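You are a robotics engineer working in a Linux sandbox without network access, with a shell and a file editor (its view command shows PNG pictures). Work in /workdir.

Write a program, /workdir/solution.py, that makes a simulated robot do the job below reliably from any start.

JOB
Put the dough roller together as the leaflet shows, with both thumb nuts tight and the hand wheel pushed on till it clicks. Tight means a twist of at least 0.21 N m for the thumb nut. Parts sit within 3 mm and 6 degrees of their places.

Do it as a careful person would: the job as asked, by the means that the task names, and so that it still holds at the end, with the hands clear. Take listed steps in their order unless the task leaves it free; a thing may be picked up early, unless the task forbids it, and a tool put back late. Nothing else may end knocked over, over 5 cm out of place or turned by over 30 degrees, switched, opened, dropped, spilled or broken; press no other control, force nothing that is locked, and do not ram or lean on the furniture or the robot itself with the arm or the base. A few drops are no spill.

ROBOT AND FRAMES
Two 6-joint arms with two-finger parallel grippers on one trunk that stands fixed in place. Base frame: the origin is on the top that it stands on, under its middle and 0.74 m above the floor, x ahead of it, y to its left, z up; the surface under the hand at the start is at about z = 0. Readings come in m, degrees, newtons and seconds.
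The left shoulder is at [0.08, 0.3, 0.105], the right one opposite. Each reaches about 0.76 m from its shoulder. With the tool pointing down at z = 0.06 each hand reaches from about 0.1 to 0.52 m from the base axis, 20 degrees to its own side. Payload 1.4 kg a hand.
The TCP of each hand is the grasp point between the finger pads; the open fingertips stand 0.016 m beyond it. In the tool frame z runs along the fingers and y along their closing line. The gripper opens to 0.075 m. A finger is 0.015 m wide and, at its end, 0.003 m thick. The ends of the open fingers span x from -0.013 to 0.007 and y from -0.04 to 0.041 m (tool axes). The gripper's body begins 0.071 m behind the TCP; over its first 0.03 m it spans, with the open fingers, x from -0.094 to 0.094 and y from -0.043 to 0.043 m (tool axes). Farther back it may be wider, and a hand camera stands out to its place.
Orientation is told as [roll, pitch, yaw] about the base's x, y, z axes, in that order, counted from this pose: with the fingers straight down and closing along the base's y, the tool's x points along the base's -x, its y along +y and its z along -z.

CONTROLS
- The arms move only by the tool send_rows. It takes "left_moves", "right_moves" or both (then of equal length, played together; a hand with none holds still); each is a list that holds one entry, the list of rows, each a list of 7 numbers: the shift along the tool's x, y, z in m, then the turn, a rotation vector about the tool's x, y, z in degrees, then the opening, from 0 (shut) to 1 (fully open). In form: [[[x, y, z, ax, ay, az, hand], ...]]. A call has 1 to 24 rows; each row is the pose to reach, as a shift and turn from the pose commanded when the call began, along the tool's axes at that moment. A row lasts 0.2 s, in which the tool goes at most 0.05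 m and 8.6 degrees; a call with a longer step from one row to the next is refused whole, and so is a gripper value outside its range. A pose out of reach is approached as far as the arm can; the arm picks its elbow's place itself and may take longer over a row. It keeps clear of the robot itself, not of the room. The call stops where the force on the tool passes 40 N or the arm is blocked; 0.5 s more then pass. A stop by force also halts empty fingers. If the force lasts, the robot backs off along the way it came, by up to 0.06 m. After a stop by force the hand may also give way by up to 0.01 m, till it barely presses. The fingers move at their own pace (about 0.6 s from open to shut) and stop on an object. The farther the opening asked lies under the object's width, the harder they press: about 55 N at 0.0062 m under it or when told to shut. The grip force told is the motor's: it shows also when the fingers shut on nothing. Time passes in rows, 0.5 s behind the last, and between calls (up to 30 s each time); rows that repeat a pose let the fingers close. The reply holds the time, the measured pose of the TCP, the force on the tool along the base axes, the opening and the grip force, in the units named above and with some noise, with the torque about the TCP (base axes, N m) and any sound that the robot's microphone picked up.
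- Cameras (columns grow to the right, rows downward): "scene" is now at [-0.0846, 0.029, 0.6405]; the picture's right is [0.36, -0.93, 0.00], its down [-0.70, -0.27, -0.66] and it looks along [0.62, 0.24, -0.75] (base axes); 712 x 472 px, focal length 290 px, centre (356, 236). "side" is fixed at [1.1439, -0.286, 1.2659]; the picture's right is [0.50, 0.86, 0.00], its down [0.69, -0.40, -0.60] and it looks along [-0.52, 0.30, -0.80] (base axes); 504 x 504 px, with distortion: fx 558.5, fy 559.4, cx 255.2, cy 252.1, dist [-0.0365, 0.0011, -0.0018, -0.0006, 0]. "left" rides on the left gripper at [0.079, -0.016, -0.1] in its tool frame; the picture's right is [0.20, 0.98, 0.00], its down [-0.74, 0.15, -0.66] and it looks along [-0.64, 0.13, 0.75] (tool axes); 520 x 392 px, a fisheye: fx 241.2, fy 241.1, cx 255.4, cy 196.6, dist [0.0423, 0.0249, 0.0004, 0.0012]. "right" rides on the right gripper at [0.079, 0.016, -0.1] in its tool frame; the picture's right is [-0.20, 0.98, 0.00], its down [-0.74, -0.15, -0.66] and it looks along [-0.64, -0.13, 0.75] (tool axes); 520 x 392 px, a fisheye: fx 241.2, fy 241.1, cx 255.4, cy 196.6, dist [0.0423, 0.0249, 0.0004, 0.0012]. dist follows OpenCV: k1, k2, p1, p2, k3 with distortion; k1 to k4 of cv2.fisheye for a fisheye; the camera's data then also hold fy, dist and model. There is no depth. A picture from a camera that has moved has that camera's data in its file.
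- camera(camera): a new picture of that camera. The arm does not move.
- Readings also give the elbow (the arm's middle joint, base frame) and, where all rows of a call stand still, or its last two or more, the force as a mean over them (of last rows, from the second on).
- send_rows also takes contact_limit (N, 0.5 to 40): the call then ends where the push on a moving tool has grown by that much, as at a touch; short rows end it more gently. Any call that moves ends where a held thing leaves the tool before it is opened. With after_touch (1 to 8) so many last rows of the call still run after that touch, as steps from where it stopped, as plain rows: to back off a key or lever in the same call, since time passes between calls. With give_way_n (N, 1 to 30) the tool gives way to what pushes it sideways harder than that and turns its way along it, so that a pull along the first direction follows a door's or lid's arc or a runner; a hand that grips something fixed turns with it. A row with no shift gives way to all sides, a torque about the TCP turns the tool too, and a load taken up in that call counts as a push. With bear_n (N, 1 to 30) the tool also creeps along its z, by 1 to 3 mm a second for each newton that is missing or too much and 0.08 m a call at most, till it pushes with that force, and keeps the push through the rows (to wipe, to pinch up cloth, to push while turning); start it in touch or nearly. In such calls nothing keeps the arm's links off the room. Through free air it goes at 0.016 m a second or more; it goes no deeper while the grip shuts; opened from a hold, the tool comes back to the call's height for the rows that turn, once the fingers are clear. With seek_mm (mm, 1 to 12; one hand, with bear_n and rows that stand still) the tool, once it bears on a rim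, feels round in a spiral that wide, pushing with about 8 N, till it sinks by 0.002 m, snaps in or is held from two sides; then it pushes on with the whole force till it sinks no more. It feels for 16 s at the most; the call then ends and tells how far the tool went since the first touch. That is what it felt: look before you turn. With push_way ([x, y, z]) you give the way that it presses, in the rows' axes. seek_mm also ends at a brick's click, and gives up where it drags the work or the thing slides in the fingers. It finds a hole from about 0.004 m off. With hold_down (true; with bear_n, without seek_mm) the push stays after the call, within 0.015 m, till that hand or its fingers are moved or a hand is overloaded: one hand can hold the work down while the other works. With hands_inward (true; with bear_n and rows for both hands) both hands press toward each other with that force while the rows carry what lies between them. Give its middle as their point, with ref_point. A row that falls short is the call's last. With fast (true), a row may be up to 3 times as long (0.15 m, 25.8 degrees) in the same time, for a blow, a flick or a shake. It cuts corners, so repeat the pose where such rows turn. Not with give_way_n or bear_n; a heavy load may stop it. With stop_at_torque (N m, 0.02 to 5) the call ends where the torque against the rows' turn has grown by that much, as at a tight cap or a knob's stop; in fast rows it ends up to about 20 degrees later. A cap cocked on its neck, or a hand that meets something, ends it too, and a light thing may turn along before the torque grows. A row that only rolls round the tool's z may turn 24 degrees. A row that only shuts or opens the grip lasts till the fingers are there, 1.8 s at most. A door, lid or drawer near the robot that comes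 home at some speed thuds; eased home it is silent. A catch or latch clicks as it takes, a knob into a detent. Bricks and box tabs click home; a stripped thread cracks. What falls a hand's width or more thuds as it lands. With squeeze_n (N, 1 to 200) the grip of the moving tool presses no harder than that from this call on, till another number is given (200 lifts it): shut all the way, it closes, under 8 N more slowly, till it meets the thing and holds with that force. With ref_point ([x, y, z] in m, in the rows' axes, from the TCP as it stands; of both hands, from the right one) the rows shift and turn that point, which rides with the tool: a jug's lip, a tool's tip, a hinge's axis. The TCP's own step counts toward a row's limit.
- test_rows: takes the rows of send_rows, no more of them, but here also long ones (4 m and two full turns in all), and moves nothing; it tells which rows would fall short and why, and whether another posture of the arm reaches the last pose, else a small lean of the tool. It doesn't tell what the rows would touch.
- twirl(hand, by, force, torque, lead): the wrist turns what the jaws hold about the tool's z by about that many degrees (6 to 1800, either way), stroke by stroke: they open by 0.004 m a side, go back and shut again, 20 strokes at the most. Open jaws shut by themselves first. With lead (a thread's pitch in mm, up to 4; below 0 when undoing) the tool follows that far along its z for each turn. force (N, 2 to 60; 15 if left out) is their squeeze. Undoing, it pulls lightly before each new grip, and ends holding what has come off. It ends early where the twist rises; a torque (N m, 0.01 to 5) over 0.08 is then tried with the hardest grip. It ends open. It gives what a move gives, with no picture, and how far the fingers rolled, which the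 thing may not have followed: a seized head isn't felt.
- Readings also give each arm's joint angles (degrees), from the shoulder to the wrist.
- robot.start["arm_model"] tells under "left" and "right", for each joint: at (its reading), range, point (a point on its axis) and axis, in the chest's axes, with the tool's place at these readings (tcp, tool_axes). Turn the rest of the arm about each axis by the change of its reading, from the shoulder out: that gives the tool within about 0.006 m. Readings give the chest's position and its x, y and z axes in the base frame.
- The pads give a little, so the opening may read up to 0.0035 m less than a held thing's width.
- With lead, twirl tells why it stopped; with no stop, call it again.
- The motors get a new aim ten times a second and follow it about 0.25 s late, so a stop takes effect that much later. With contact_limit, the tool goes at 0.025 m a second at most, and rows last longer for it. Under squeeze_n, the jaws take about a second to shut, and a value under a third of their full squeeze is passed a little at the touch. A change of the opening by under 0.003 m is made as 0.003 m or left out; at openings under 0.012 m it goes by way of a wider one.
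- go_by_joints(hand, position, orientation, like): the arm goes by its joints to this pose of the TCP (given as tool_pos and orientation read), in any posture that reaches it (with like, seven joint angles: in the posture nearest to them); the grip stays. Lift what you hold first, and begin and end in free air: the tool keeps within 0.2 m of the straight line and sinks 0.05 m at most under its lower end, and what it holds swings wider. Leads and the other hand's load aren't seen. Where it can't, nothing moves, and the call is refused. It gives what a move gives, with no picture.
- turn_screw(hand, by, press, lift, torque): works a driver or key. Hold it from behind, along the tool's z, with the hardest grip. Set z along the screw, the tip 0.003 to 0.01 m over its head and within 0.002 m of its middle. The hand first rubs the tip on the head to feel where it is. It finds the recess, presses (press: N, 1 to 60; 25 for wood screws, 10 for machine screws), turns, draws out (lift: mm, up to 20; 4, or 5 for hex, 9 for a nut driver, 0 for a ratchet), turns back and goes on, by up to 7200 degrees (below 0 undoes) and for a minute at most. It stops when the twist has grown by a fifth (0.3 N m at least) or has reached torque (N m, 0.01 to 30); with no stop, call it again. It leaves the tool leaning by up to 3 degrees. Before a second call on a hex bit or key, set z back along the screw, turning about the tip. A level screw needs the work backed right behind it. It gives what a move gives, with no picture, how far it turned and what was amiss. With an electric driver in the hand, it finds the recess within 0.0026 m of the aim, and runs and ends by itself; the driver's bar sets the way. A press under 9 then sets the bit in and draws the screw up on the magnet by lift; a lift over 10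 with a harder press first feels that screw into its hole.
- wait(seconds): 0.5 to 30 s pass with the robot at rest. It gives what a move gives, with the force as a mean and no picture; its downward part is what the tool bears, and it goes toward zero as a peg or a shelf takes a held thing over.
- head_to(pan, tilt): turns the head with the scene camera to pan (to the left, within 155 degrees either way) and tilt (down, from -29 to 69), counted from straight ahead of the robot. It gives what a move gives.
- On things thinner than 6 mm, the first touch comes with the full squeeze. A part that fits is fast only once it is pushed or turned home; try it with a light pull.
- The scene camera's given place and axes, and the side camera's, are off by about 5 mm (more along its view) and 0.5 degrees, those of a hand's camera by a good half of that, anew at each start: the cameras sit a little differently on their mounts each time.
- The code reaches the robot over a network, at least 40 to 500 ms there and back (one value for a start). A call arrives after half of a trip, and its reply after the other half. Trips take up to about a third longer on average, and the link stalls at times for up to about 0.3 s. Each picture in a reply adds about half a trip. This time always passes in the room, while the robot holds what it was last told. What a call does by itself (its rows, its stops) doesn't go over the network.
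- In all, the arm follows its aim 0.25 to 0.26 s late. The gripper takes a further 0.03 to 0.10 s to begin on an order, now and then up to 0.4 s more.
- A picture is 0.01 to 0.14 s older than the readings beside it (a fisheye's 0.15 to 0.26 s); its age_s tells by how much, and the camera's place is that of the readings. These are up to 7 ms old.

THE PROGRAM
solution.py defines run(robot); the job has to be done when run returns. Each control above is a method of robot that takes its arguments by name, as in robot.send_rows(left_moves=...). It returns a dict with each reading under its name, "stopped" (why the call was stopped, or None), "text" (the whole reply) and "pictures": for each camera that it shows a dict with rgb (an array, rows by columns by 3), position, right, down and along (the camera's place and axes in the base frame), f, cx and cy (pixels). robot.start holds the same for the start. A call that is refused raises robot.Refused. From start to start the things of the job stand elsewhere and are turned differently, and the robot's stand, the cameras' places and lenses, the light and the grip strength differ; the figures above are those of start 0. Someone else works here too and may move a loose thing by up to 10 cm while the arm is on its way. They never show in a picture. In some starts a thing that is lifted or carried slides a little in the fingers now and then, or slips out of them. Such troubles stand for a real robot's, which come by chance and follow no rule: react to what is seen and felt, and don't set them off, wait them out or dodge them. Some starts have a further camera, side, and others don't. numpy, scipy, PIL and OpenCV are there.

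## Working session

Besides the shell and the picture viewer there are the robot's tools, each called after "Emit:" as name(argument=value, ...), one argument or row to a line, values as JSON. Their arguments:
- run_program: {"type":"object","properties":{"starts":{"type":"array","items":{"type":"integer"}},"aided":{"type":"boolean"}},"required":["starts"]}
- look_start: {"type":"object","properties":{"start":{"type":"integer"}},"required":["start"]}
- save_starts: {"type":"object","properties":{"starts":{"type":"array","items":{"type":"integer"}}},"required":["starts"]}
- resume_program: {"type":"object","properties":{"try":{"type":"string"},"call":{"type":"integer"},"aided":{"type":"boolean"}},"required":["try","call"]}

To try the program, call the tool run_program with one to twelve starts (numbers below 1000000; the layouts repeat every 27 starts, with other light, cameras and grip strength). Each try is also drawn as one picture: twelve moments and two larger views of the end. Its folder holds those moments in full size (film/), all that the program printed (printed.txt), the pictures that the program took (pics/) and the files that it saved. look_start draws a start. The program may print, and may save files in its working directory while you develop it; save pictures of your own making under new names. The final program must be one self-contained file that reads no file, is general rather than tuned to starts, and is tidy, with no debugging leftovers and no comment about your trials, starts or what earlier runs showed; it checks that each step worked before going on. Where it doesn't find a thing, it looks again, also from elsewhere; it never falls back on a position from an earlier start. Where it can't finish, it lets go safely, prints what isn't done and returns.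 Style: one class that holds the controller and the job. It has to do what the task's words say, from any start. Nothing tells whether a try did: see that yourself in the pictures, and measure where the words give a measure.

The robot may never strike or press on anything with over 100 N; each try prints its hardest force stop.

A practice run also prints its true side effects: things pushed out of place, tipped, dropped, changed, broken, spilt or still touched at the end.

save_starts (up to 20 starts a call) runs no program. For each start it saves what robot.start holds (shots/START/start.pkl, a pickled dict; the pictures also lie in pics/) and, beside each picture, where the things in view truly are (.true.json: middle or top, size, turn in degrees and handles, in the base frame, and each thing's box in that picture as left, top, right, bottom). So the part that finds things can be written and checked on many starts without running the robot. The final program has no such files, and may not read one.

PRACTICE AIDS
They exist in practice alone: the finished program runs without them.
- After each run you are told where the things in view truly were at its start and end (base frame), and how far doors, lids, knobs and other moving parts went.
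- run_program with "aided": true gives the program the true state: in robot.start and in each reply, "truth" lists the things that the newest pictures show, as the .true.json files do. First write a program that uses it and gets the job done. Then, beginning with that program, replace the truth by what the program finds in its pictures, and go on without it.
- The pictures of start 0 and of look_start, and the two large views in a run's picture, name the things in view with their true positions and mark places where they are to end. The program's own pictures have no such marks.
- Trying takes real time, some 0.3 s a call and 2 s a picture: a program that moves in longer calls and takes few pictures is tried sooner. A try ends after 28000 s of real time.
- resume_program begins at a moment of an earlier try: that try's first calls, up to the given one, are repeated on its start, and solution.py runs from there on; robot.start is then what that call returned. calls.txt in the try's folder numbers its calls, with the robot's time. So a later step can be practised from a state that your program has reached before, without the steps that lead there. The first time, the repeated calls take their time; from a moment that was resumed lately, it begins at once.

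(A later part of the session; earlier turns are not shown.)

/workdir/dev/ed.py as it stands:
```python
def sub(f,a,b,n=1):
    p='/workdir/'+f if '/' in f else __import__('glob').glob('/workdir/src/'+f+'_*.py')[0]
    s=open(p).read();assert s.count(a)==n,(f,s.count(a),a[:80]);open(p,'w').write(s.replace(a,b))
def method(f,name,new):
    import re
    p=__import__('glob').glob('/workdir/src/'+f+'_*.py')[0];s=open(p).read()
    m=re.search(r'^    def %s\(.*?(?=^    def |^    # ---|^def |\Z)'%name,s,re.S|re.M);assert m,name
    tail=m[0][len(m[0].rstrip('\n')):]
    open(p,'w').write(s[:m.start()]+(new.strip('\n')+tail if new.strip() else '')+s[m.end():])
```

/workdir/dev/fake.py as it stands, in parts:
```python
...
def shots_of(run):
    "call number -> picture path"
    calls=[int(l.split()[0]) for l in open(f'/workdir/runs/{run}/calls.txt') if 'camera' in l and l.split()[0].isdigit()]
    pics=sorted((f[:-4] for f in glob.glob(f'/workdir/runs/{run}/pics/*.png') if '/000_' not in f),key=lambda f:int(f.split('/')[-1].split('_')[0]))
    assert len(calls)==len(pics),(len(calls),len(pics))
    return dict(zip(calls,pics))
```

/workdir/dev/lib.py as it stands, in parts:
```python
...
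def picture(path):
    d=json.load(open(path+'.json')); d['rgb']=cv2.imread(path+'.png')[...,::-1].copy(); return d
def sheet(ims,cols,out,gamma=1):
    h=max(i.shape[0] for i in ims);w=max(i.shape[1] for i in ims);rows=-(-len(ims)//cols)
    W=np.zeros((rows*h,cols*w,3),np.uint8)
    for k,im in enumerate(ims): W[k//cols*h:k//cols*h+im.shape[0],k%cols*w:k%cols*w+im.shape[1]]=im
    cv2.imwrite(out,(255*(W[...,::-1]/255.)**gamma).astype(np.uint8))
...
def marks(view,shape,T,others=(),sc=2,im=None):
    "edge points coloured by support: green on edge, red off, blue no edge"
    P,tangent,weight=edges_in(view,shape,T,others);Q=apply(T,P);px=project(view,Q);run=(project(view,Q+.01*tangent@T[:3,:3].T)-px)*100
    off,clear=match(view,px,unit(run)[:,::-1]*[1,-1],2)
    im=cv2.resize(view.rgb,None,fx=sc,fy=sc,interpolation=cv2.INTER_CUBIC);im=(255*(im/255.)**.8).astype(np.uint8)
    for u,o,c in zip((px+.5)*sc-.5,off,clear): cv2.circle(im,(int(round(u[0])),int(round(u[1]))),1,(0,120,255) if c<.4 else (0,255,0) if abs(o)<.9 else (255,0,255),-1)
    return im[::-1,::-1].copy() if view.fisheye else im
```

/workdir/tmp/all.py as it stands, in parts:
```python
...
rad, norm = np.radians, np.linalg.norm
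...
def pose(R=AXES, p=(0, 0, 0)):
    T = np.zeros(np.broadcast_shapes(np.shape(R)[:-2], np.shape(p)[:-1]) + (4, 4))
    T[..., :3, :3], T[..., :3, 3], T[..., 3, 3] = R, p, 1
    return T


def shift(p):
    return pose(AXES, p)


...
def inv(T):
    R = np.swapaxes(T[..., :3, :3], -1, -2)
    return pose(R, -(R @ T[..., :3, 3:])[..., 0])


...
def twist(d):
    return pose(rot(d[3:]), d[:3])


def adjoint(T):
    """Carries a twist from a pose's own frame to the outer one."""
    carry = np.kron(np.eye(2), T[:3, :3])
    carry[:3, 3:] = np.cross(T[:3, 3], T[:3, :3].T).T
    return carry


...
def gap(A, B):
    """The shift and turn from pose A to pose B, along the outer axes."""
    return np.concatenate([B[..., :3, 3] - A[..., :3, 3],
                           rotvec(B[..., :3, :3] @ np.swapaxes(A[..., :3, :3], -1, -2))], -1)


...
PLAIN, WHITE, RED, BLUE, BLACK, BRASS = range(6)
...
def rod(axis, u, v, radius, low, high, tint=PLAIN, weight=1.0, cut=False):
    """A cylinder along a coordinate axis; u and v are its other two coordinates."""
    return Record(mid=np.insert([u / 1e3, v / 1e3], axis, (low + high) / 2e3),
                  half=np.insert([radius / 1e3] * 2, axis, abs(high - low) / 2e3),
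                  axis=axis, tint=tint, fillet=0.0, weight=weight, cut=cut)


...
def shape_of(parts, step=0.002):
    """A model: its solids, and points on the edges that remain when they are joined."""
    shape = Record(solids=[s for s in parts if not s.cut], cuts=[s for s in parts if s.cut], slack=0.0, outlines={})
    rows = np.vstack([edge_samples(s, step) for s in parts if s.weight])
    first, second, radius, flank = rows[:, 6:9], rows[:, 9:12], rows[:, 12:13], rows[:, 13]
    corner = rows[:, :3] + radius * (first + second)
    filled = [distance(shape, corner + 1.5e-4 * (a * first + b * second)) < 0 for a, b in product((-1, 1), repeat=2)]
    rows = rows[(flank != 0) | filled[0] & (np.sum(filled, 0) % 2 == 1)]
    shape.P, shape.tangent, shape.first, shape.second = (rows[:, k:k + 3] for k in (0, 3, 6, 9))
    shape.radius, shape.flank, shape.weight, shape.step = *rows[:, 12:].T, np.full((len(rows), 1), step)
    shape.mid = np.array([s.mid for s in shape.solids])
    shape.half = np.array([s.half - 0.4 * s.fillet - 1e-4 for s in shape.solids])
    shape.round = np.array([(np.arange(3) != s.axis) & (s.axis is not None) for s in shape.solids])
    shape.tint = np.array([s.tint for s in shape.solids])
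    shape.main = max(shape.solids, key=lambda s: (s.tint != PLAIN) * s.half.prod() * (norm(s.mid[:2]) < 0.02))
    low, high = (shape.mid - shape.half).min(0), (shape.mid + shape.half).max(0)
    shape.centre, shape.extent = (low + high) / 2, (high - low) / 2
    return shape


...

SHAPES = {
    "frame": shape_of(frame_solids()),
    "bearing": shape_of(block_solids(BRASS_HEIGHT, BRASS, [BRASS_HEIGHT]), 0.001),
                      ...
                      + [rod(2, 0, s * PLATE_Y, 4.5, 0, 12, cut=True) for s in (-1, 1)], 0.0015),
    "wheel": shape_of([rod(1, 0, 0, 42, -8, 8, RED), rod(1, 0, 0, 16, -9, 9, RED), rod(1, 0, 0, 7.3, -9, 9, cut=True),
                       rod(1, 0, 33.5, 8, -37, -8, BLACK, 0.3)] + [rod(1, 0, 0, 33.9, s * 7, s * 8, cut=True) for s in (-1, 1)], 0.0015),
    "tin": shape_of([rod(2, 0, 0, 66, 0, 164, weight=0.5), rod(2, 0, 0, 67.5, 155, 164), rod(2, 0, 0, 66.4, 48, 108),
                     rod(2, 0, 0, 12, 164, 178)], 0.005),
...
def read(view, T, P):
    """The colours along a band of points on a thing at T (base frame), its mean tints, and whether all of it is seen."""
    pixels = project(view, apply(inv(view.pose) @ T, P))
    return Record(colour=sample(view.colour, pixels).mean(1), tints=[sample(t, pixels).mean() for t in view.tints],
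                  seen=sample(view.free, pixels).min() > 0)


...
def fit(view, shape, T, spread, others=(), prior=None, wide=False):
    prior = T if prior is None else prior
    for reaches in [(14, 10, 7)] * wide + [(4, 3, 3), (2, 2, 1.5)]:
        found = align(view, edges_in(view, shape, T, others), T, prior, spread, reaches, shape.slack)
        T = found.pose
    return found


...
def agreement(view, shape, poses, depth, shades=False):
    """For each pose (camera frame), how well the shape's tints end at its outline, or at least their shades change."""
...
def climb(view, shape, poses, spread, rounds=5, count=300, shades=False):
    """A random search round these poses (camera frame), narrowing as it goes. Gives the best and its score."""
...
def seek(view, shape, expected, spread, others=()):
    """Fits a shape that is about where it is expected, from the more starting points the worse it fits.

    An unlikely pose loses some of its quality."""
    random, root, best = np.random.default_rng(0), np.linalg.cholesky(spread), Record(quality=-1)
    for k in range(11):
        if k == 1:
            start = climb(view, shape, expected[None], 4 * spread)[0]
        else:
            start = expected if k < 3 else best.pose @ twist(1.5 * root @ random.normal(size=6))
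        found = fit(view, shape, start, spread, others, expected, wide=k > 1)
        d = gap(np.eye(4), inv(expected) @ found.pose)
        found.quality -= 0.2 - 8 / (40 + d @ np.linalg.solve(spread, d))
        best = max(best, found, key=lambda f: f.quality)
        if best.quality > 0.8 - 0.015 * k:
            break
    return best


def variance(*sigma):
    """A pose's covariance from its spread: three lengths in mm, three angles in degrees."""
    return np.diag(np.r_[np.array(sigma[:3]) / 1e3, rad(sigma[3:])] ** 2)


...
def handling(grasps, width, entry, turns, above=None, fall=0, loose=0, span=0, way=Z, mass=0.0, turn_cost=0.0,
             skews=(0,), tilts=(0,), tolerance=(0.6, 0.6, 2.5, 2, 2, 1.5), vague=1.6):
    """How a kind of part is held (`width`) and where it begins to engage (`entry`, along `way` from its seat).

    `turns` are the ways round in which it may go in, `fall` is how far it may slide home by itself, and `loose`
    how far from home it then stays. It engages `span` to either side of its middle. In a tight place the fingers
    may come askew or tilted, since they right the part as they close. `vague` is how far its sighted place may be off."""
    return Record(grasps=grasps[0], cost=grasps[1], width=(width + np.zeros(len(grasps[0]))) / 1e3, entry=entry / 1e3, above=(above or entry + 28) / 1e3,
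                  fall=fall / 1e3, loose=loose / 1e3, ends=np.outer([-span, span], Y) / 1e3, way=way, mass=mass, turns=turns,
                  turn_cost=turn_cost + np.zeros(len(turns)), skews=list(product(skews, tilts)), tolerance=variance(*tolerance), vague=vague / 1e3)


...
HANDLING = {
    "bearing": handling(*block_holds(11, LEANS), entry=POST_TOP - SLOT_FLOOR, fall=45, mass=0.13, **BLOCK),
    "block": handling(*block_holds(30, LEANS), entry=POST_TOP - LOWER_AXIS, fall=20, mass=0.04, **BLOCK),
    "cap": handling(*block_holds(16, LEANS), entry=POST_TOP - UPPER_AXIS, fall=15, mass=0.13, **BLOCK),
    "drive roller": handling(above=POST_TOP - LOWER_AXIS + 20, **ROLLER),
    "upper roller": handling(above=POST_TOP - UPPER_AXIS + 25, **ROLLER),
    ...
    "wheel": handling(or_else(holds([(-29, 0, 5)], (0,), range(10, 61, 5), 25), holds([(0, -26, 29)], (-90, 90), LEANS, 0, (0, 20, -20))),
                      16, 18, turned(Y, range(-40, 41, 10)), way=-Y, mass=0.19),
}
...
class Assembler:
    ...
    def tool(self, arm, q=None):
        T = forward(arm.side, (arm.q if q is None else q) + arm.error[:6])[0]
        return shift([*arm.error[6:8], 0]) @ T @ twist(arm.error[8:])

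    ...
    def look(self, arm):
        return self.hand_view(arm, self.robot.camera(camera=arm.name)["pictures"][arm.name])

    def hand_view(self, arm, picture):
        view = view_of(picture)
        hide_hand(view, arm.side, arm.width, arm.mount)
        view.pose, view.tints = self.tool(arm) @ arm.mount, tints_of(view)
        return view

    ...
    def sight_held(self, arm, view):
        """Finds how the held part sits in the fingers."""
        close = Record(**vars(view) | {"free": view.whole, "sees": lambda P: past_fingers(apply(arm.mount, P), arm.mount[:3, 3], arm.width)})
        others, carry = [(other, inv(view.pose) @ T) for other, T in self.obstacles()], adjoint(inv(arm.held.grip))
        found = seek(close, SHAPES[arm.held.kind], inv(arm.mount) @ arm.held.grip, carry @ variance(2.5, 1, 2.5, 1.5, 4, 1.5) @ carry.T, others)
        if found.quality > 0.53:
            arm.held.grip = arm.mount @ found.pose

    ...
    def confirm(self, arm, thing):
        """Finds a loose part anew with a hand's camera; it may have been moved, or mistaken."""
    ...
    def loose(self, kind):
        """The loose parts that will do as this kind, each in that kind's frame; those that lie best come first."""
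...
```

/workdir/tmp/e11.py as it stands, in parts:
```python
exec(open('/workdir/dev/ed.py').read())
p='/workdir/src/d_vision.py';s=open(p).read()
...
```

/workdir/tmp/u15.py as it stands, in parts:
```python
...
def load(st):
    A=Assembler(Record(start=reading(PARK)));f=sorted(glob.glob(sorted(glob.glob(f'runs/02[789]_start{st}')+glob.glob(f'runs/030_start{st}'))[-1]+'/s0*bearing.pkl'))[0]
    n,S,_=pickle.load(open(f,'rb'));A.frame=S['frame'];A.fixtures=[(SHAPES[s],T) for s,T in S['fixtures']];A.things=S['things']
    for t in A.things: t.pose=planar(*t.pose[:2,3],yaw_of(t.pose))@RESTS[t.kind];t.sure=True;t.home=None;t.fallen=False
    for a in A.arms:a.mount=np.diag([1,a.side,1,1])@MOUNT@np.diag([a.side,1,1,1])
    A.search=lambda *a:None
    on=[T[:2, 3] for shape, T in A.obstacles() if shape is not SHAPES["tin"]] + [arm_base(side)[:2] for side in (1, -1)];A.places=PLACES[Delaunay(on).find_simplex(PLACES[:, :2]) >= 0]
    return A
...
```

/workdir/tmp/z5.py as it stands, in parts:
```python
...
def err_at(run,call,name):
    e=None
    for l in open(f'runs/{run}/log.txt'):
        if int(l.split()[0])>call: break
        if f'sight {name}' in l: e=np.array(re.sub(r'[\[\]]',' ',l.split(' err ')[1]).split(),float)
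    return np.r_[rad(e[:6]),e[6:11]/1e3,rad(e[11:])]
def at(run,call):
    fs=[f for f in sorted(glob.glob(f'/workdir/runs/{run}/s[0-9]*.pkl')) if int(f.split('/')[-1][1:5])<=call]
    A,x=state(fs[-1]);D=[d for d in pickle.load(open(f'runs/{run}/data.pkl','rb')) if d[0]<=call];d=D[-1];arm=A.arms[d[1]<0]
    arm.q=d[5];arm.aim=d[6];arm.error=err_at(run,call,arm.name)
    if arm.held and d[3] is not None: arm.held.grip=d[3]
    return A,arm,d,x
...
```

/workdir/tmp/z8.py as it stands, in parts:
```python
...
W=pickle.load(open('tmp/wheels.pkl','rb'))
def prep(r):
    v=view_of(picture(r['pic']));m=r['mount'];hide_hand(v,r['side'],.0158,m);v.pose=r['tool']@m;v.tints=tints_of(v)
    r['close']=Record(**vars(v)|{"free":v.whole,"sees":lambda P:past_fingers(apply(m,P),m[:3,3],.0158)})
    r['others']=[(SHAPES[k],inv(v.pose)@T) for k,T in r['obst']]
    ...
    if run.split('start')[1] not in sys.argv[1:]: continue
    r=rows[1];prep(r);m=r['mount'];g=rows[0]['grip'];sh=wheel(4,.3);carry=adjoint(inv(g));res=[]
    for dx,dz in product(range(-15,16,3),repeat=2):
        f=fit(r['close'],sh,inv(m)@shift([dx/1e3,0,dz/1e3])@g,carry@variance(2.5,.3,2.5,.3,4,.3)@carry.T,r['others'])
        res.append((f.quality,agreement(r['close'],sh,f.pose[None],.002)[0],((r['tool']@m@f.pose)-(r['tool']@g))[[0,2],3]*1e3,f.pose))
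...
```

View /workdir/tmp/m.png

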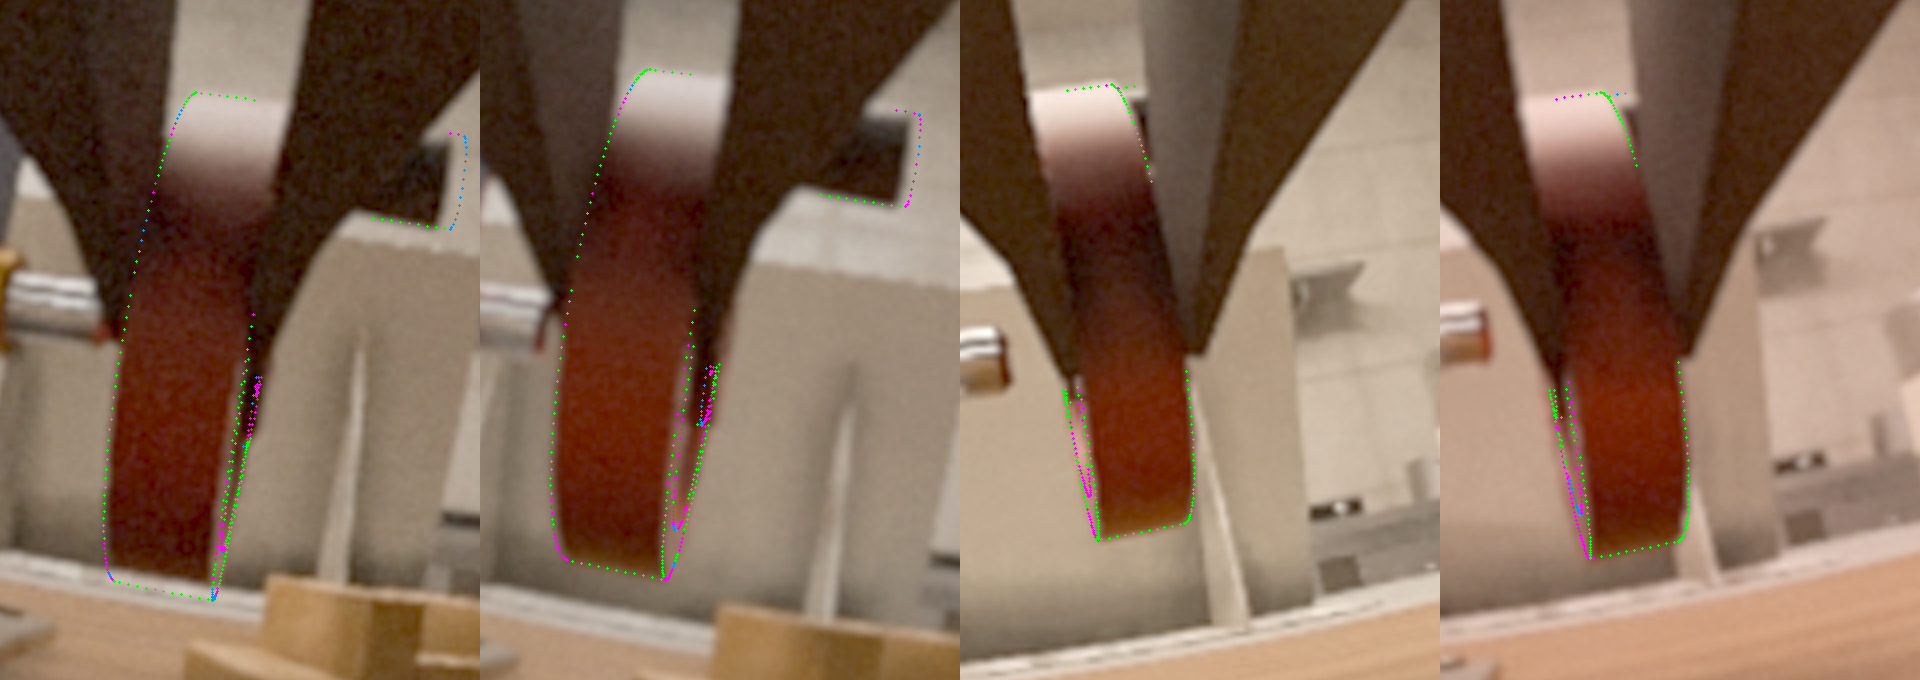

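```bash
cd /workdir && cat > tmp/z9.py <<'E'
__name__='x'
exec(open('/workdir/tmp/z8.py').read())
FIX={'033_start77':(3,0),'037_start104':(0,0),'037_start106':(12,8)}
for k,(run,ok,true,rows) in enumerate(W):
    for r in rows[:3]: prep(r)
    if run in FIX: W[k]=(run,ok,rows[0]['grip'][:3,3]+np.array([FIX[run][0],0,FIX[run][1]])/1e3@rows[1]['tool'][:3,:3],rows)
def seek2(view, shape, expected, spread, others=(),cw=.5,bar=.8):
    random, root, best = np.random.default_rng(0), np.linalg.cholesky(spread), Record(quality=-1,merit=-1)
    for k in range(11):
        if k == 1: start = climb(view, shape, expected[None], 4 * spread)[0]
        else: start = expected if k < 3 else best.pose @ twist(1.5 * root @ random.normal(size=6))
        found = fit(view, shape, start, spread, others, expected, wide=k > 1)
        d = gap(np.eye(4), inv(expected) @ found.pose)
        found.quality -= 0.2 - 8 / (40 + d @ np.linalg.solve(spread, d))
        found.merit=found.quality+cw*agreement(view,shape,found.pose[None],.0015)[0]
        best = max(best, found, key=lambda f: f.merit)
        if best.quality > bar - 0.015 * k: break
    return best
def test(tag,sh,sig,**kw):
    rng=np.random.default_rng(1);E=[];Q=[];t0=time.time()
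    for run,ok,true,rows in W:
        for n in range(3):
            grip=rows[0]['grip']
            if n: grip=pose(grip[:3,:3],true+rng.normal(size=3)*[.006,0,.006])
            for r in rows[:3]:
                m=r['mount'];carry=adjoint(inv(grip))
                f=seek2(r['close'],sh,inv(m)@grip,carry@variance(*sig)@carry.T,r['others'],**kw)
                if f.quality>.53: grip=m@f.pose
            E.append([*(r['tool'][:3,:3]@(grip[:3,3]-true))[[0,2]]*1e3,r['side'],int(run.split('start')[1])]);Q.append(f.quality)
    E=np.array(E);d=norm(E[:,:2],axis=1)
    print(tag.ljust(28),'L',np.median(E[E[:,2]>0,:2],0),'R',np.median(E[E[:,2]<0,:2],0),'>3:',(d>3).sum(),'>5:',(d>5).sum(),'of',len(d),'q %.2f %.2f'%(np.median(Q),np.min(Q)),sorted(set(E[d>4,3].astype(int).tolist())),'%.0fs'%(time.time()-t0),flush=True)
for a in sys.argv[1:]: eval('test(%r,%s)'%(a,a))
E
(python3 tmp/z9.py "wheel(),(2.5,1,2.5,1.5,4,1.5),cw=0" "wheel(4,.3,35.5),(2.5,1,2.5,1.5,4,1.5),cw=0"  "wheel(4,.3,35.5),(2.5,.3,2.5,.3,4,.3),cw=0" "wheel(4,.3,35.5),(4,.3,4,.3,4,.3),cw=0" > tmp/ua.txt 2>&1 & python3 tmp/z9.py "wheel(4,.3,35.5),(4,.3,4,.3,4,.3),cw=1" "wheel(4,.1,35.5),(4,.5,4,.5,4,.5),cw=1"  "wheel(4,.1,35.5),(2.5,1,2.5,1.5,4,1.5),cw=1" "wheel(6,.1,35.5),(4,.5,4,.5,4,.5),cw=1,bar=.9" > tmp/ub.txt 2>&1; wait); cat tmp/ua.txt tmp/ub.txt
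```

```text
wheel(),(2.5,1,2.5,1.5,4,1.5),cw=0 L [0.2 0.2] R [0.8 0.3] >3: 24 >5: 7 of 102 q 0.80 0.63 [54, 58, 64, 66, 68, 75, 76, 77, 89, 98, 106] 20s
wheel(4,.3,35.5),(2.5,1,2.5,1.5,4,1.5),cw=0 L [-1.1  0.2] R [0.2 0.2] >3: 18 >5: 6 of 102 q 0.84 0.64 [66, 68, 70, 74, 87, 91, 134] 12s
wheel(4,.3,35.5),(2.5,.3,2.5,.3,4,.3),cw=0 L [-1.1  0.1] R [-0.1  0.2] >3: 19 >5: 7 of 102 q 0.81 0.38 [59, 63, 66, 68, 75, 76, 115] 29s
wheel(4,.3,35.5),(4,.3,4,.3,4,.3),cw=0 L [-1.1  0.1] R [-0.1  0.2] >3: 17 >5: 6 of 102 q 0.81 0.44 [59, 66, 68, 75, 76] 26s
wheel(4,.3,35.5),(4,.3,4,.3,4,.3),cw=1 L [-0.7  0.2] R [-0.1  0.2] >3: 16 >5: 6 of 102 q 0.82 0.41 [59, 68, 75, 76, 87] 25s
wheel(4,.1,35.5),(4,.5,4,.5,4,.5),cw=1 L [-1.   0.2] R [0.3 0.2] >3: 15 >5: 4 of 102 q 0.86 0.63 [68, 69, 75, 98] 14s
wheel(4,.1,35.5),(2.5,1,2.5,1.5,4,1.5),cw=1 L [-1.1  0.2] R [0.3 0.2] >3: 18 >5: 9 of 102 q 0.85 0.63 [55, 66, 68, 69, 70, 74, 91, 134] 12s
wheel(6,.1,35.5),(4,.5,4,.5,4,.5),cw=1,bar=.9 L [-1.3 -0.1] R [0.2 0.2] >3: 18 >5: 7 of 102 q 0.88 0.51 [68, 75, 100, 134] 27s
```

```bash
cd /workdir && sed -i 's/sh=wheel(4,.3)/sh=wheel(4,.1,35.5)/; s/variance(2.5,.3,2.5,.3,4,.3)/variance(4,.5,4,.5,4,.5)/' tmp/z8.py && python3 tmp/z8.py 68 75 69 98
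```

```text
032_start68 true [-0.1 -0.9] 0.80/0.41(-4,-2) 0.70/0.40(-7,-3) 0.64/0.25(11,-4) 0.63/0.35(3,2) 0.62/0.39(-11,-6) 0.62/0.18(15,-2) 0.61/0.30(6,-7)
033_start69 true [-0.4 -0.3] 0.96/0.19(1,1) 0.74/0.20(-4,-2) 0.70/0.20(-5,1) 0.69/0.25(9,-7) 0.66/0.24(2,-7) 0.65/0.24(6,-5) 0.63/0.23(13,-6)
033_start75 true [ 1.1 -0.1] 0.89/0.20(1,1) 0.76/0.21(4,1) 0.75/0.21(10,-3) 0.74/0.22(7,0) 0.73/0.22(15,-8) 0.73/0.21(6,-3) 0.71/0.15(-3,-2)
037_start98 true [ 1.1 -0.2] 0.93/0.15(1,1) 0.83/0.21(8,-4) 0.80/0.20(5,-6) 0.77/0.18(1,-8) 0.76/0.17(-7,-4) 0.71/0.18(4,-8) 0.69/0.13(-13,-7)
```

View /workdir/tmp/m.png

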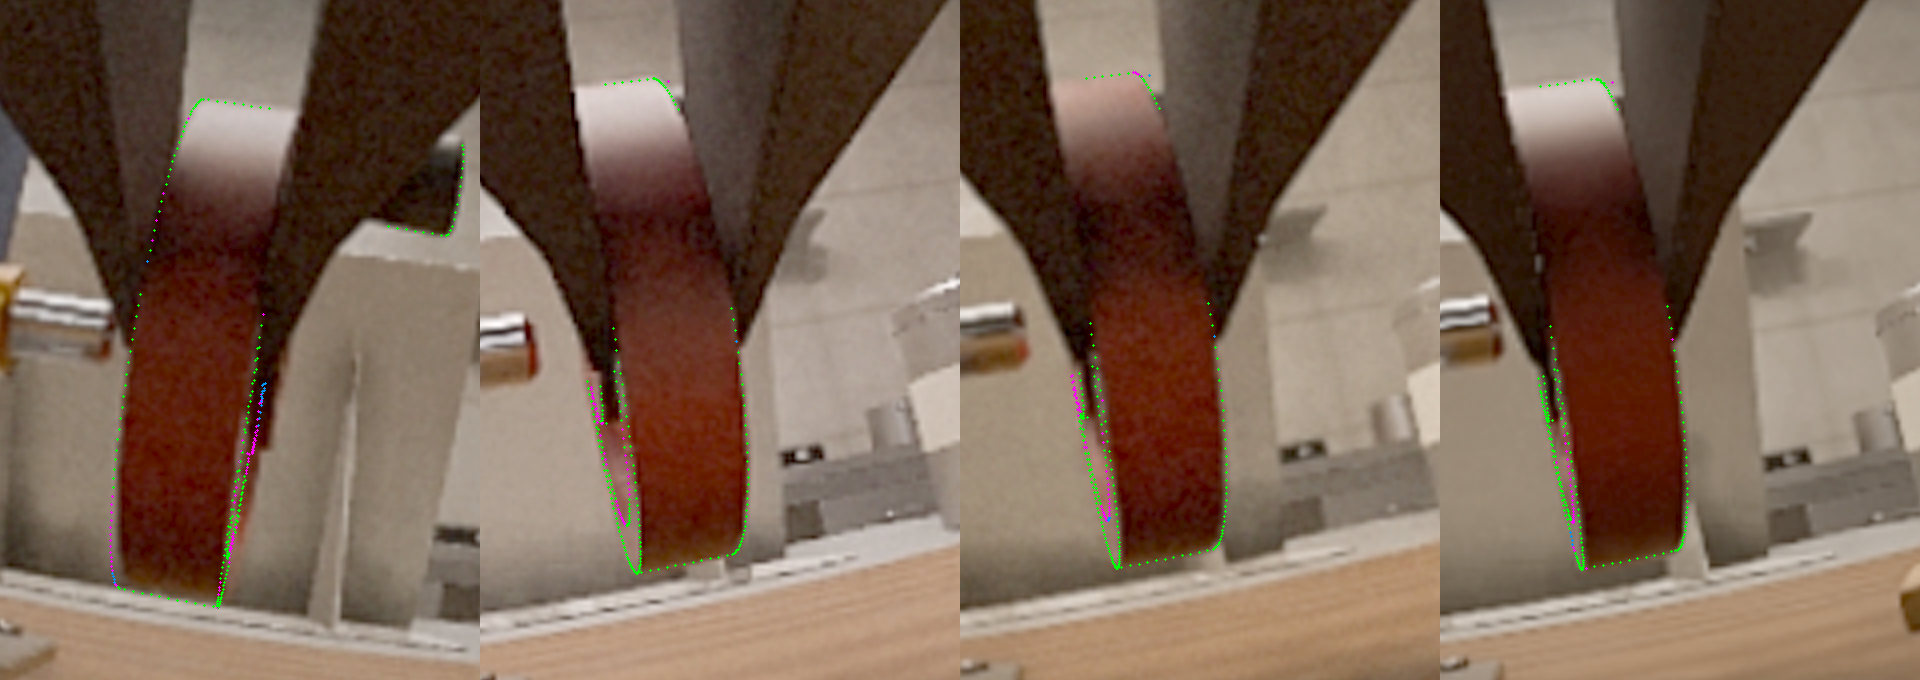

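```bash
cd /workdir && cat > tmp/z10.py <<'E'
__name__='x'
exec(open('/workdir/tmp/z9.py').read().split('def seek2')[0])
def wheel2(R=42,hw=8,knob=35.5,kr=8,ko=33.5,hub=9,hubr=16,rr=33.9,rec=1):
    s=shape_of([rod(1, 0, 0, R, -hw, hw, RED), rod(1, 0, 0, hubr, -hub, hub, RED,.3), rod(1, 0, 0, 7.3, -hub, hub, weight=.1,cut=True),
                       rod(1, 0, ko, kr, -knob, -hw, BLACK, .3)] + [rod(1, 0, 0, rr, s * (hw-rec), s * hw, weight=.1,cut=True) for s in (-1, 1)], 0.0015)
    s.weight[s.flank!=0]*=4;return s
def score(**k):
    sh=wheel2(**k);Q=[]
    for run,ok,true,rows in W:
        for r in rows[1:3]:
            g=pose(rows[0]['grip'][:3,:3],true*[1,0,1]);m=r['mount'];carry=adjoint(inv(g))
            f=max((fit(r['close'],sh,inv(m)@shift(dy*Y)@g,carry@variance(1.5,.7,1.5,.3,2,.3)@carry.T,r['others']) for dy in (0,-.001,.001)),key=lambda f:f.quality)
            Q.append((f.quality,r['side'],(m@f.pose)[1,3]*1e3))
    Q=np.array(Q);return [Q[Q[:,1]==s,0].mean().round(3) for s in (1,-1)],[(Q[Q[:,1]==s,2].mean().round(1),Q[Q[:,1]==s,2].std().round(1)) for s in (1,-1)]
for a in sys.argv[1:]: print(a,*[np.array(x).ravel().tolist() for x in eval('score(%s)'%a)],flush=True)
E
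(python3 tmp/z10.py "" hw=7.5 hw=7.75 hw=8.25 R=41.5 R=42.5 > tmp/ua.txt 2>&1 & python3 tmp/z10.py knob=34.5 knob=36.5 hub=8.2 hub=10 kr=7 ko=32 > tmp/ub.txt 2>&1; wait); cat tmp/ua.txt tmp/ub.txt
```

```text
 [0.735, 0.826] [-0.1, 0.4, 0.1, 0.2]
hw=7.5 [0.742, 0.752] [0.1, 0.3, -0.1, 0.3]
hw=7.75 [0.761, 0.827] [0.0, 0.3, 0.0, 0.2]
hw=8.25 [0.736, 0.776] [-0.3, 0.2, 0.3, 0.4]
R=41.5 [0.711, 0.817] [-0.3, 0.3, 0.2, 0.2]
R=42.5 [0.766, 0.825] [0.0, 0.4, -0.1, 0.2]
knob=34.5 [0.724, 0.826] [-0.1, 0.4, 0.1, 0.2]
knob=36.5 [0.718, 0.826] [-0.1, 0.4, 0.1, 0.2]
hub=8.2 [0.725, 0.821] [-0.1, 0.3, 0.1, 0.2]
hub=10 [0.758, 0.823] [-0.1, 0.4, 0.1, 0.2]
kr=7 [0.715, 0.832] [-0.1, 0.4, 0.1, 0.2]
ko=32 [0.724, 0.829] [-0.1, 0.4, 0.1, 0.2]
```

```bash
cd /workdir && sed -i 's/cw=.5,bar=.8):/cw=.5,bar=.8,n=11,wide=1):/; s/for k in range(11):/for k in range(n):/; s/wide=k > 1)/wide=k > 1 and k%wide==0)/; s/bar - 0.015 \* k/bar - 0.165*k\/n/' tmp/z9.py && Wh="wheel(4,.1,35.5,42.2,7.8,hub=9.5,rec=6.8)" && (python3 tmp/z9.py "$Wh,(4,.5,4,.5,4,.5),cw=0" "$Wh,(4,.5,4,.5,4,.5),cw=0,bar=1" "$Wh,(4,.5,4,.5,4,.5),cw=1,bar=1" "$Wh,(4,.5,4,.3,4,.3),cw=1,bar=1,n=25,wide=2" > tmp/ua.txt 2>&1 & python3 tmp/z9.py "$Wh,(4,.5,4,.5,4,.5),cw=0,bar=1,n=25,wide=2" "$Wh,(4,.5,4,.5,4,.5),cw=1,bar=1,n=25,wide=2"  "$Wh,(2.5,1,2.5,1.5,4,1.5),cw=1,bar=1,n=25,wide=2"  > tmp/ub.txt 2>&1; wait); cat tmp/ua.txt tmp/ub.txt | cut -c42-
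```

```text
,(4,.5,4,.5,4,.5),cw=0 L [-0.5  0.4] R [0.3 0.4] >3: 11 >5: 2 of 102 q 0.87 0.68 [68, 74, 87] 15s
,(4,.5,4,.5,4,.5),cw=0,bar=1 L [-0.5  0.4] R [0.6 0.4] >3: 8 >5: 0 of 102 q 0.89 0.68 [68] 57s
,(4,.5,4,.5,4,.5),cw=1,bar=1 L [-0.5  0.3] R [0.7 0.4] >3: 9 >5: 1 of 102 q 0.89 0.63 [68, 134] 55s
,(4,.5,4,.3,4,.3),cw=1,bar=1,n=25,wide=2 L [-0.5  0.4] R [0.3 0.3] >3: 13 >5: 4 of 102 q 0.85 0.40 [60, 68, 76] 104s
,(4,.5,4,.5,4,.5),cw=0,bar=1,n=25,wide=2 L [-0.5  0.4] R [0.8 0.4] >3: 8 >5: 0 of 102 q 0.89 0.68 [68] 94s
,(4,.5,4,.5,4,.5),cw=1,bar=1,n=25,wide=2 L [-0.5  0.4] R [0.7 0.4] >3: 8 >5: 0 of 102 q 0.89 0.67 [68] 91s
,(2.5,1,2.5,1.5,4,1.5),cw=1,bar=1,n=25,wide=2 L [-0.6  0.4] R [0.8 0.4] >3: 7 >5: 1 of 102 q 0.89 0.74 [68, 74] 87s
```

```bash
cd /workdir && python3 - <<'E'
exec(open('dev/ed.py').read())
sub('c','''    "wheel": shape_of([rod(1, 0, 0, 42, -8, 8, RED), rod(1, 0, 0, 16, -9, 9, RED), rod(1, 0, 0, 7.3, -9, 9, cut=True),
                       rod(1, 0, 33.5, 8, -37, -8, BLACK, 0.3)] + [rod(1, 0, 0, 33.9, s * 7, s * 8, cut=True) for s in (-1, 1)], 0.0015),
''','''    "wheel": wheel_shape(),
''')
sub('c','''SHAPES = {
''','''def wheel_shape():
    """Seen edge on, only the short ends of its outline tell how far off the wheel is, so they count more and all has to fit."""
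    solids = [rod(1, 0, 0, 42.2, -7.8, 7.8, RED), rod(1, 0, 0, 16, -9.5, 9.5, RED, 0.1), rod(1, 0, 33.5, 8, -35.5, -7.8, BLACK, 0.3)]
    hollows = [rod(1, 0, 0, *size, weight=0.1, cut=True) for size in ((7.3, -9.5, 9.5), (33.9, 6.8, 7.8), (33.9, -7.8, -6.8))]
    shape = shape_of(solids + hollows, 0.0015)
    shape.weight[shape.flank != 0] *= 4
    shape.good_fit = 1.0
    return shape


SHAPES = {
''')
sub('b','slack=0.0, outlines={})','slack=0.0, good_fit=0.8, outlines={})')
sub('d','if best.quality > 0.8 - 0.015 * k:','if best.quality > shape.good_fit - 0.015 * k:')
sub('e','''tolerance=(0.6, 0.6, 2.5, 2, 2, 1.5), vague=1.6):''','''tolerance=(0.6, 0.6, 2.5, 2, 2, 1.5), slip=(2.5, 1, 2.5, 1.5, 4, 1.5), vague=1.6):''')
sub('e','''since they right the part as they close. `vague` is how far its sighted place may be off."""''','''since they right the part as they close. `slip` is how far it may shift in the fingers,
    and `vague` how far its sighted place may be off."""''')
sub('e','''tolerance=variance(*tolerance), vague=vague / 1e3)''','''tolerance=variance(*tolerance),
                  slip=variance(*slip), vague=vague / 1e3)''')
sub('e','way=-Y, mass=0.19),','way=-Y, mass=0.19, slip=(4, 0.5, 4, 0.5, 4, 0.5), vague=3.3),')
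sub('f','carry @ variance(2.5, 1, 2.5, 1.5, 4, 1.5) @ carry.T','carry @ HANDLING[arm.held.kind].slip @ carry.T')
E
cat > tmp/z11.py <<'E'
__name__='x'
exec(open('/workdir/tmp/z5.py').read())
W=pickle.load(open('tmp/wheels.pkl','rb'));FIX={'033_start77':(3,0),'037_start104':(0,0),'037_start106':(12,8)};ims=[]
for run,ok,true,rows in W:
    L=open(f'runs/{run}/log.txt').read().split('===== wheel')[1].split('put_in')[0].splitlines()
    l=[l for l in L if 'wheel q' in l][-1];c=int(l.split()[0]);old=l.split('wheel q ')[1].split('err')[0]
    A,arm,d,x=at(run,c);arm.error=err_at(run,c-1,arm.name);arm.width=.032;t=A.loose('wheel')[0];T0=t.pose
    if run=='037_start100': continue
    p=picture(shots_of(run)[c]);A.look=lambda arm:A.hand_view(arm,p);_s=seek;R=[]
    seek=lambda *a:(R.append(_s(*a)),R[-1])[1]
    A.confirm(arm,t);seek=_s
    # tool at the grasp, in the newly found wheel's frame
    cp=int([l for l in L if 'picked True' in l][-1].split()[0]);D=[d for d in pickle.load(open(f'runs/{run}/data.pkl','rb')) if d[0]==cp-1][0]
    g=inv(A.tool(arm,D[5]))@t.pose
    if run in FIX: true=rows[0]['grip'][:3,3]+np.array([FIX[run][0],0,FIX[run][1]])/1e3@rows[1]['tool'][:3,:3]
    print(run.ljust(13),arm.name[0],old[:11],'new q %.2f n %d'%(R[0].quality,R[0].support),'shift',(t.pose-T0)[:3,3]*1e3,'old err',((rows[0]['grip'][:3,3]-true)@g[:3,:3])[[0,2]]*1e3,'new err',((g[:3,3]-true)@g[:3,:3])[[0,2]]*1e3)
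    if run.split('start')[1] in sys.argv[1:]: ims.append(marks(A.look(arm),SHAPES['wheel'],R[0].pose,(),3)[300:900,540:1020])
sheet(ims,4,'tmp/m.png',.7)
E
python3 tmp/z11.py 106 87 64 104
```

```text
032_start54   l 0.66 n 213  new q 0.78 n 220 shift [5.1 0.9 0.1] old err [-4.6  1.2] new err [-0.1  0.4]
032_start55   r 0.72 n 243  new q 0.84 n 235 shift [-3.4 -3.8  0. ] old err [-3.1  0.3] new err [ 1.3 -0.4]
032_start57   r 0.73 n 249  new q 0.87 n 245 shift [ 2.5  0.7 -0.4] old err [-1.1  0.1] new err [-0.3 -0.2]
032_start58   r 0.78 n 250  new q 0.90 n 254 shift [-2.4  0.8 -0.2] old err [-0.1  0.1] new err [ 0.9 -0.3]
032_start59   l 0.78 n 215  new q 0.86 n 203 shift [ 4.8 -6.   0.5] old err [-0.  -0.1] new err [ 0.7 -0.3]
032_start61   r 0.73 n 244  new q 0.84 n 236 shift [-4.2 -5.  -0. ] old err [-3.4 -0.3] new err [ 1.1 -1. ]
032_start62   r 0.79 n 247  new q 0.78 n 216 shift [ 5.9  1.8 -0.3] old err [-0.1 -0.5] new err [ 1. -1.]
032_start66   l 0.60 n 198  new q 0.79 n 185 shift [-0.2  3.  -0.1] old err [-1.5  0.8] new err [-0.6  0.4]
032_start67   r 0.87 n 275  new q 0.86 n 243 shift [1.3 2.  0. ] old err [ 0.8 -0.5] new err [ 1.6 -0.8]
032_start68   l 0.85 n 136  new q 0.90 n 204 shift [ 4.  -2.4  0.5] old err [0.5 0.8] new err [0.8 0.8]
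033_start60   r 0.82 n 261  new q 0.83 n 234 shift [2.3 3.4 0.3] old err [0.2 0.1] new err [ 1.1 -0.2]
033_start63   r 0.68 n 254  new q 0.80 n 248 shift [-0.8  2.   0.1] old err [ 1.6 -0.6] new err [ 0.7 -0.6]
033_start64   r 0.71 n 224  new q 0.80 n 230 shift [10.9 -9.2  0.7] old err [-11.5  -0.2] new err [-0.5 -1.1]
033_start65   l 0.80 n 132  new q 0.83 n 230 shift [-9.  -1.5  1. ] old err [-0.1  0.7] new err [-2.7  0.7]
033_start69   r 0.79 n 262  new q 0.84 n 227 shift [ 2.8 -0.6 -0.1] old err [0.5 0.2] new err [ 1.3 -0. ]
033_start70   r 0.71 n 258  new q 0.78 n 240 shift [-4.2 -1.2 -0. ] old err [ 0.5 -0.7] new err [ 1.  -0.9]
033_start71   r 0.82 n 251  new q 0.83 n 228 shift [ 3.6  2.2 -0.2] old err [ 0.2 -0.4] new err [-2.8 -0.2]
033_start72   r 0.71 n 255  new q 0.82 n 250 shift [ 3.7 -5.2 -0. ] old err [ 0.4 -1.5] new err [ 1.  -1.7]
033_start74   r 0.69 n 232  new q 0.82 n 222 shift [-0.8 -9.7  0.8] old err [ 1.2 -1.3] new err [ 2.1 -1.6]
033_start75   r 0.65 n 231  new q 0.79 n 241 shift [18.  -1.1 -1.1] old err [-1.   0.4] new err [-0.   0.1]
033_start76   r 0.85 n 242  new q 0.86 n 207 shift [-13.7   6.3   0.3] old err [ 2. -0.] new err [-7.6  1.2]
033_start77   l 0.76 n 123  new q 0.81 n 190 shift [-1.8 -0.9  0.4] old err [-2.8  0.9] new err [-2.3  0.8]
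037_start104  l 0.61 n 194  new q 0.75 n 223 shift [-5.1  5.7  0.3] old err [0. 0.] new err [ 0.4 -0.1]
037_start106  r 0.80 n 133  new q 0.86 n 243 shift [-10.7   1.6   0.1] old err [-14.1  -2.7] new err [-11.4   1.4]
037_start107  r 0.75 n 262  new q 0.85 n 250 shift [ 0.  -2.4 -0.1] old err [2.4 1.2] new err [2.6 1.1]
037_start115  r 0.80 n 250  new q 0.84 n 234 shift [3.4 2.9 0. ] old err [-0.1 -0.3] new err [ 0.8 -0.6]
037_start134  r 0.73 n 257  new q 0.84 n 247 shift [ 1.2 -1.7 -0.2] old err [ 1.3 -0.4] new err [ 1.1 -0.4]
037_start87   r 0.78 n 222  new q 0.76 n 220 shift [-11.    3.7   0.5] old err [-6.5  1.8] new err [-10.7   2. ]
037_start89   r 0.70 n 252  new q 0.81 n 234 shift [ 0.6 -5.5 -0.4] old err [ 0.1 -0.6] new err [ 0.7 -0.8]
037_start91   r 0.72 n 254  new q 0.84 n 238 shift [ 5.   0.8 -0.3] old err [-1.8 -0.1] new err [-0.8 -0.4]
037_start94   r 0.65 n 228  new q 0.83 n 245 shift [-2.  -0.5  0.1] old err [ 5.1 -1.1] new err [ 1.5 -0.8]
037_start96   r 0.65 n 236  new q 0.82 n 251 shift [ 5.  -4.9 -0.2] old err [-0.2 -0.8] new err [-0.  -0.9]
037_start98   r 0.80 n 213  new q 0.77 n 213 shift [ 4.9  1.  -0.3] old err [-0.9  0.6] new err [-0.1  0.3]
```

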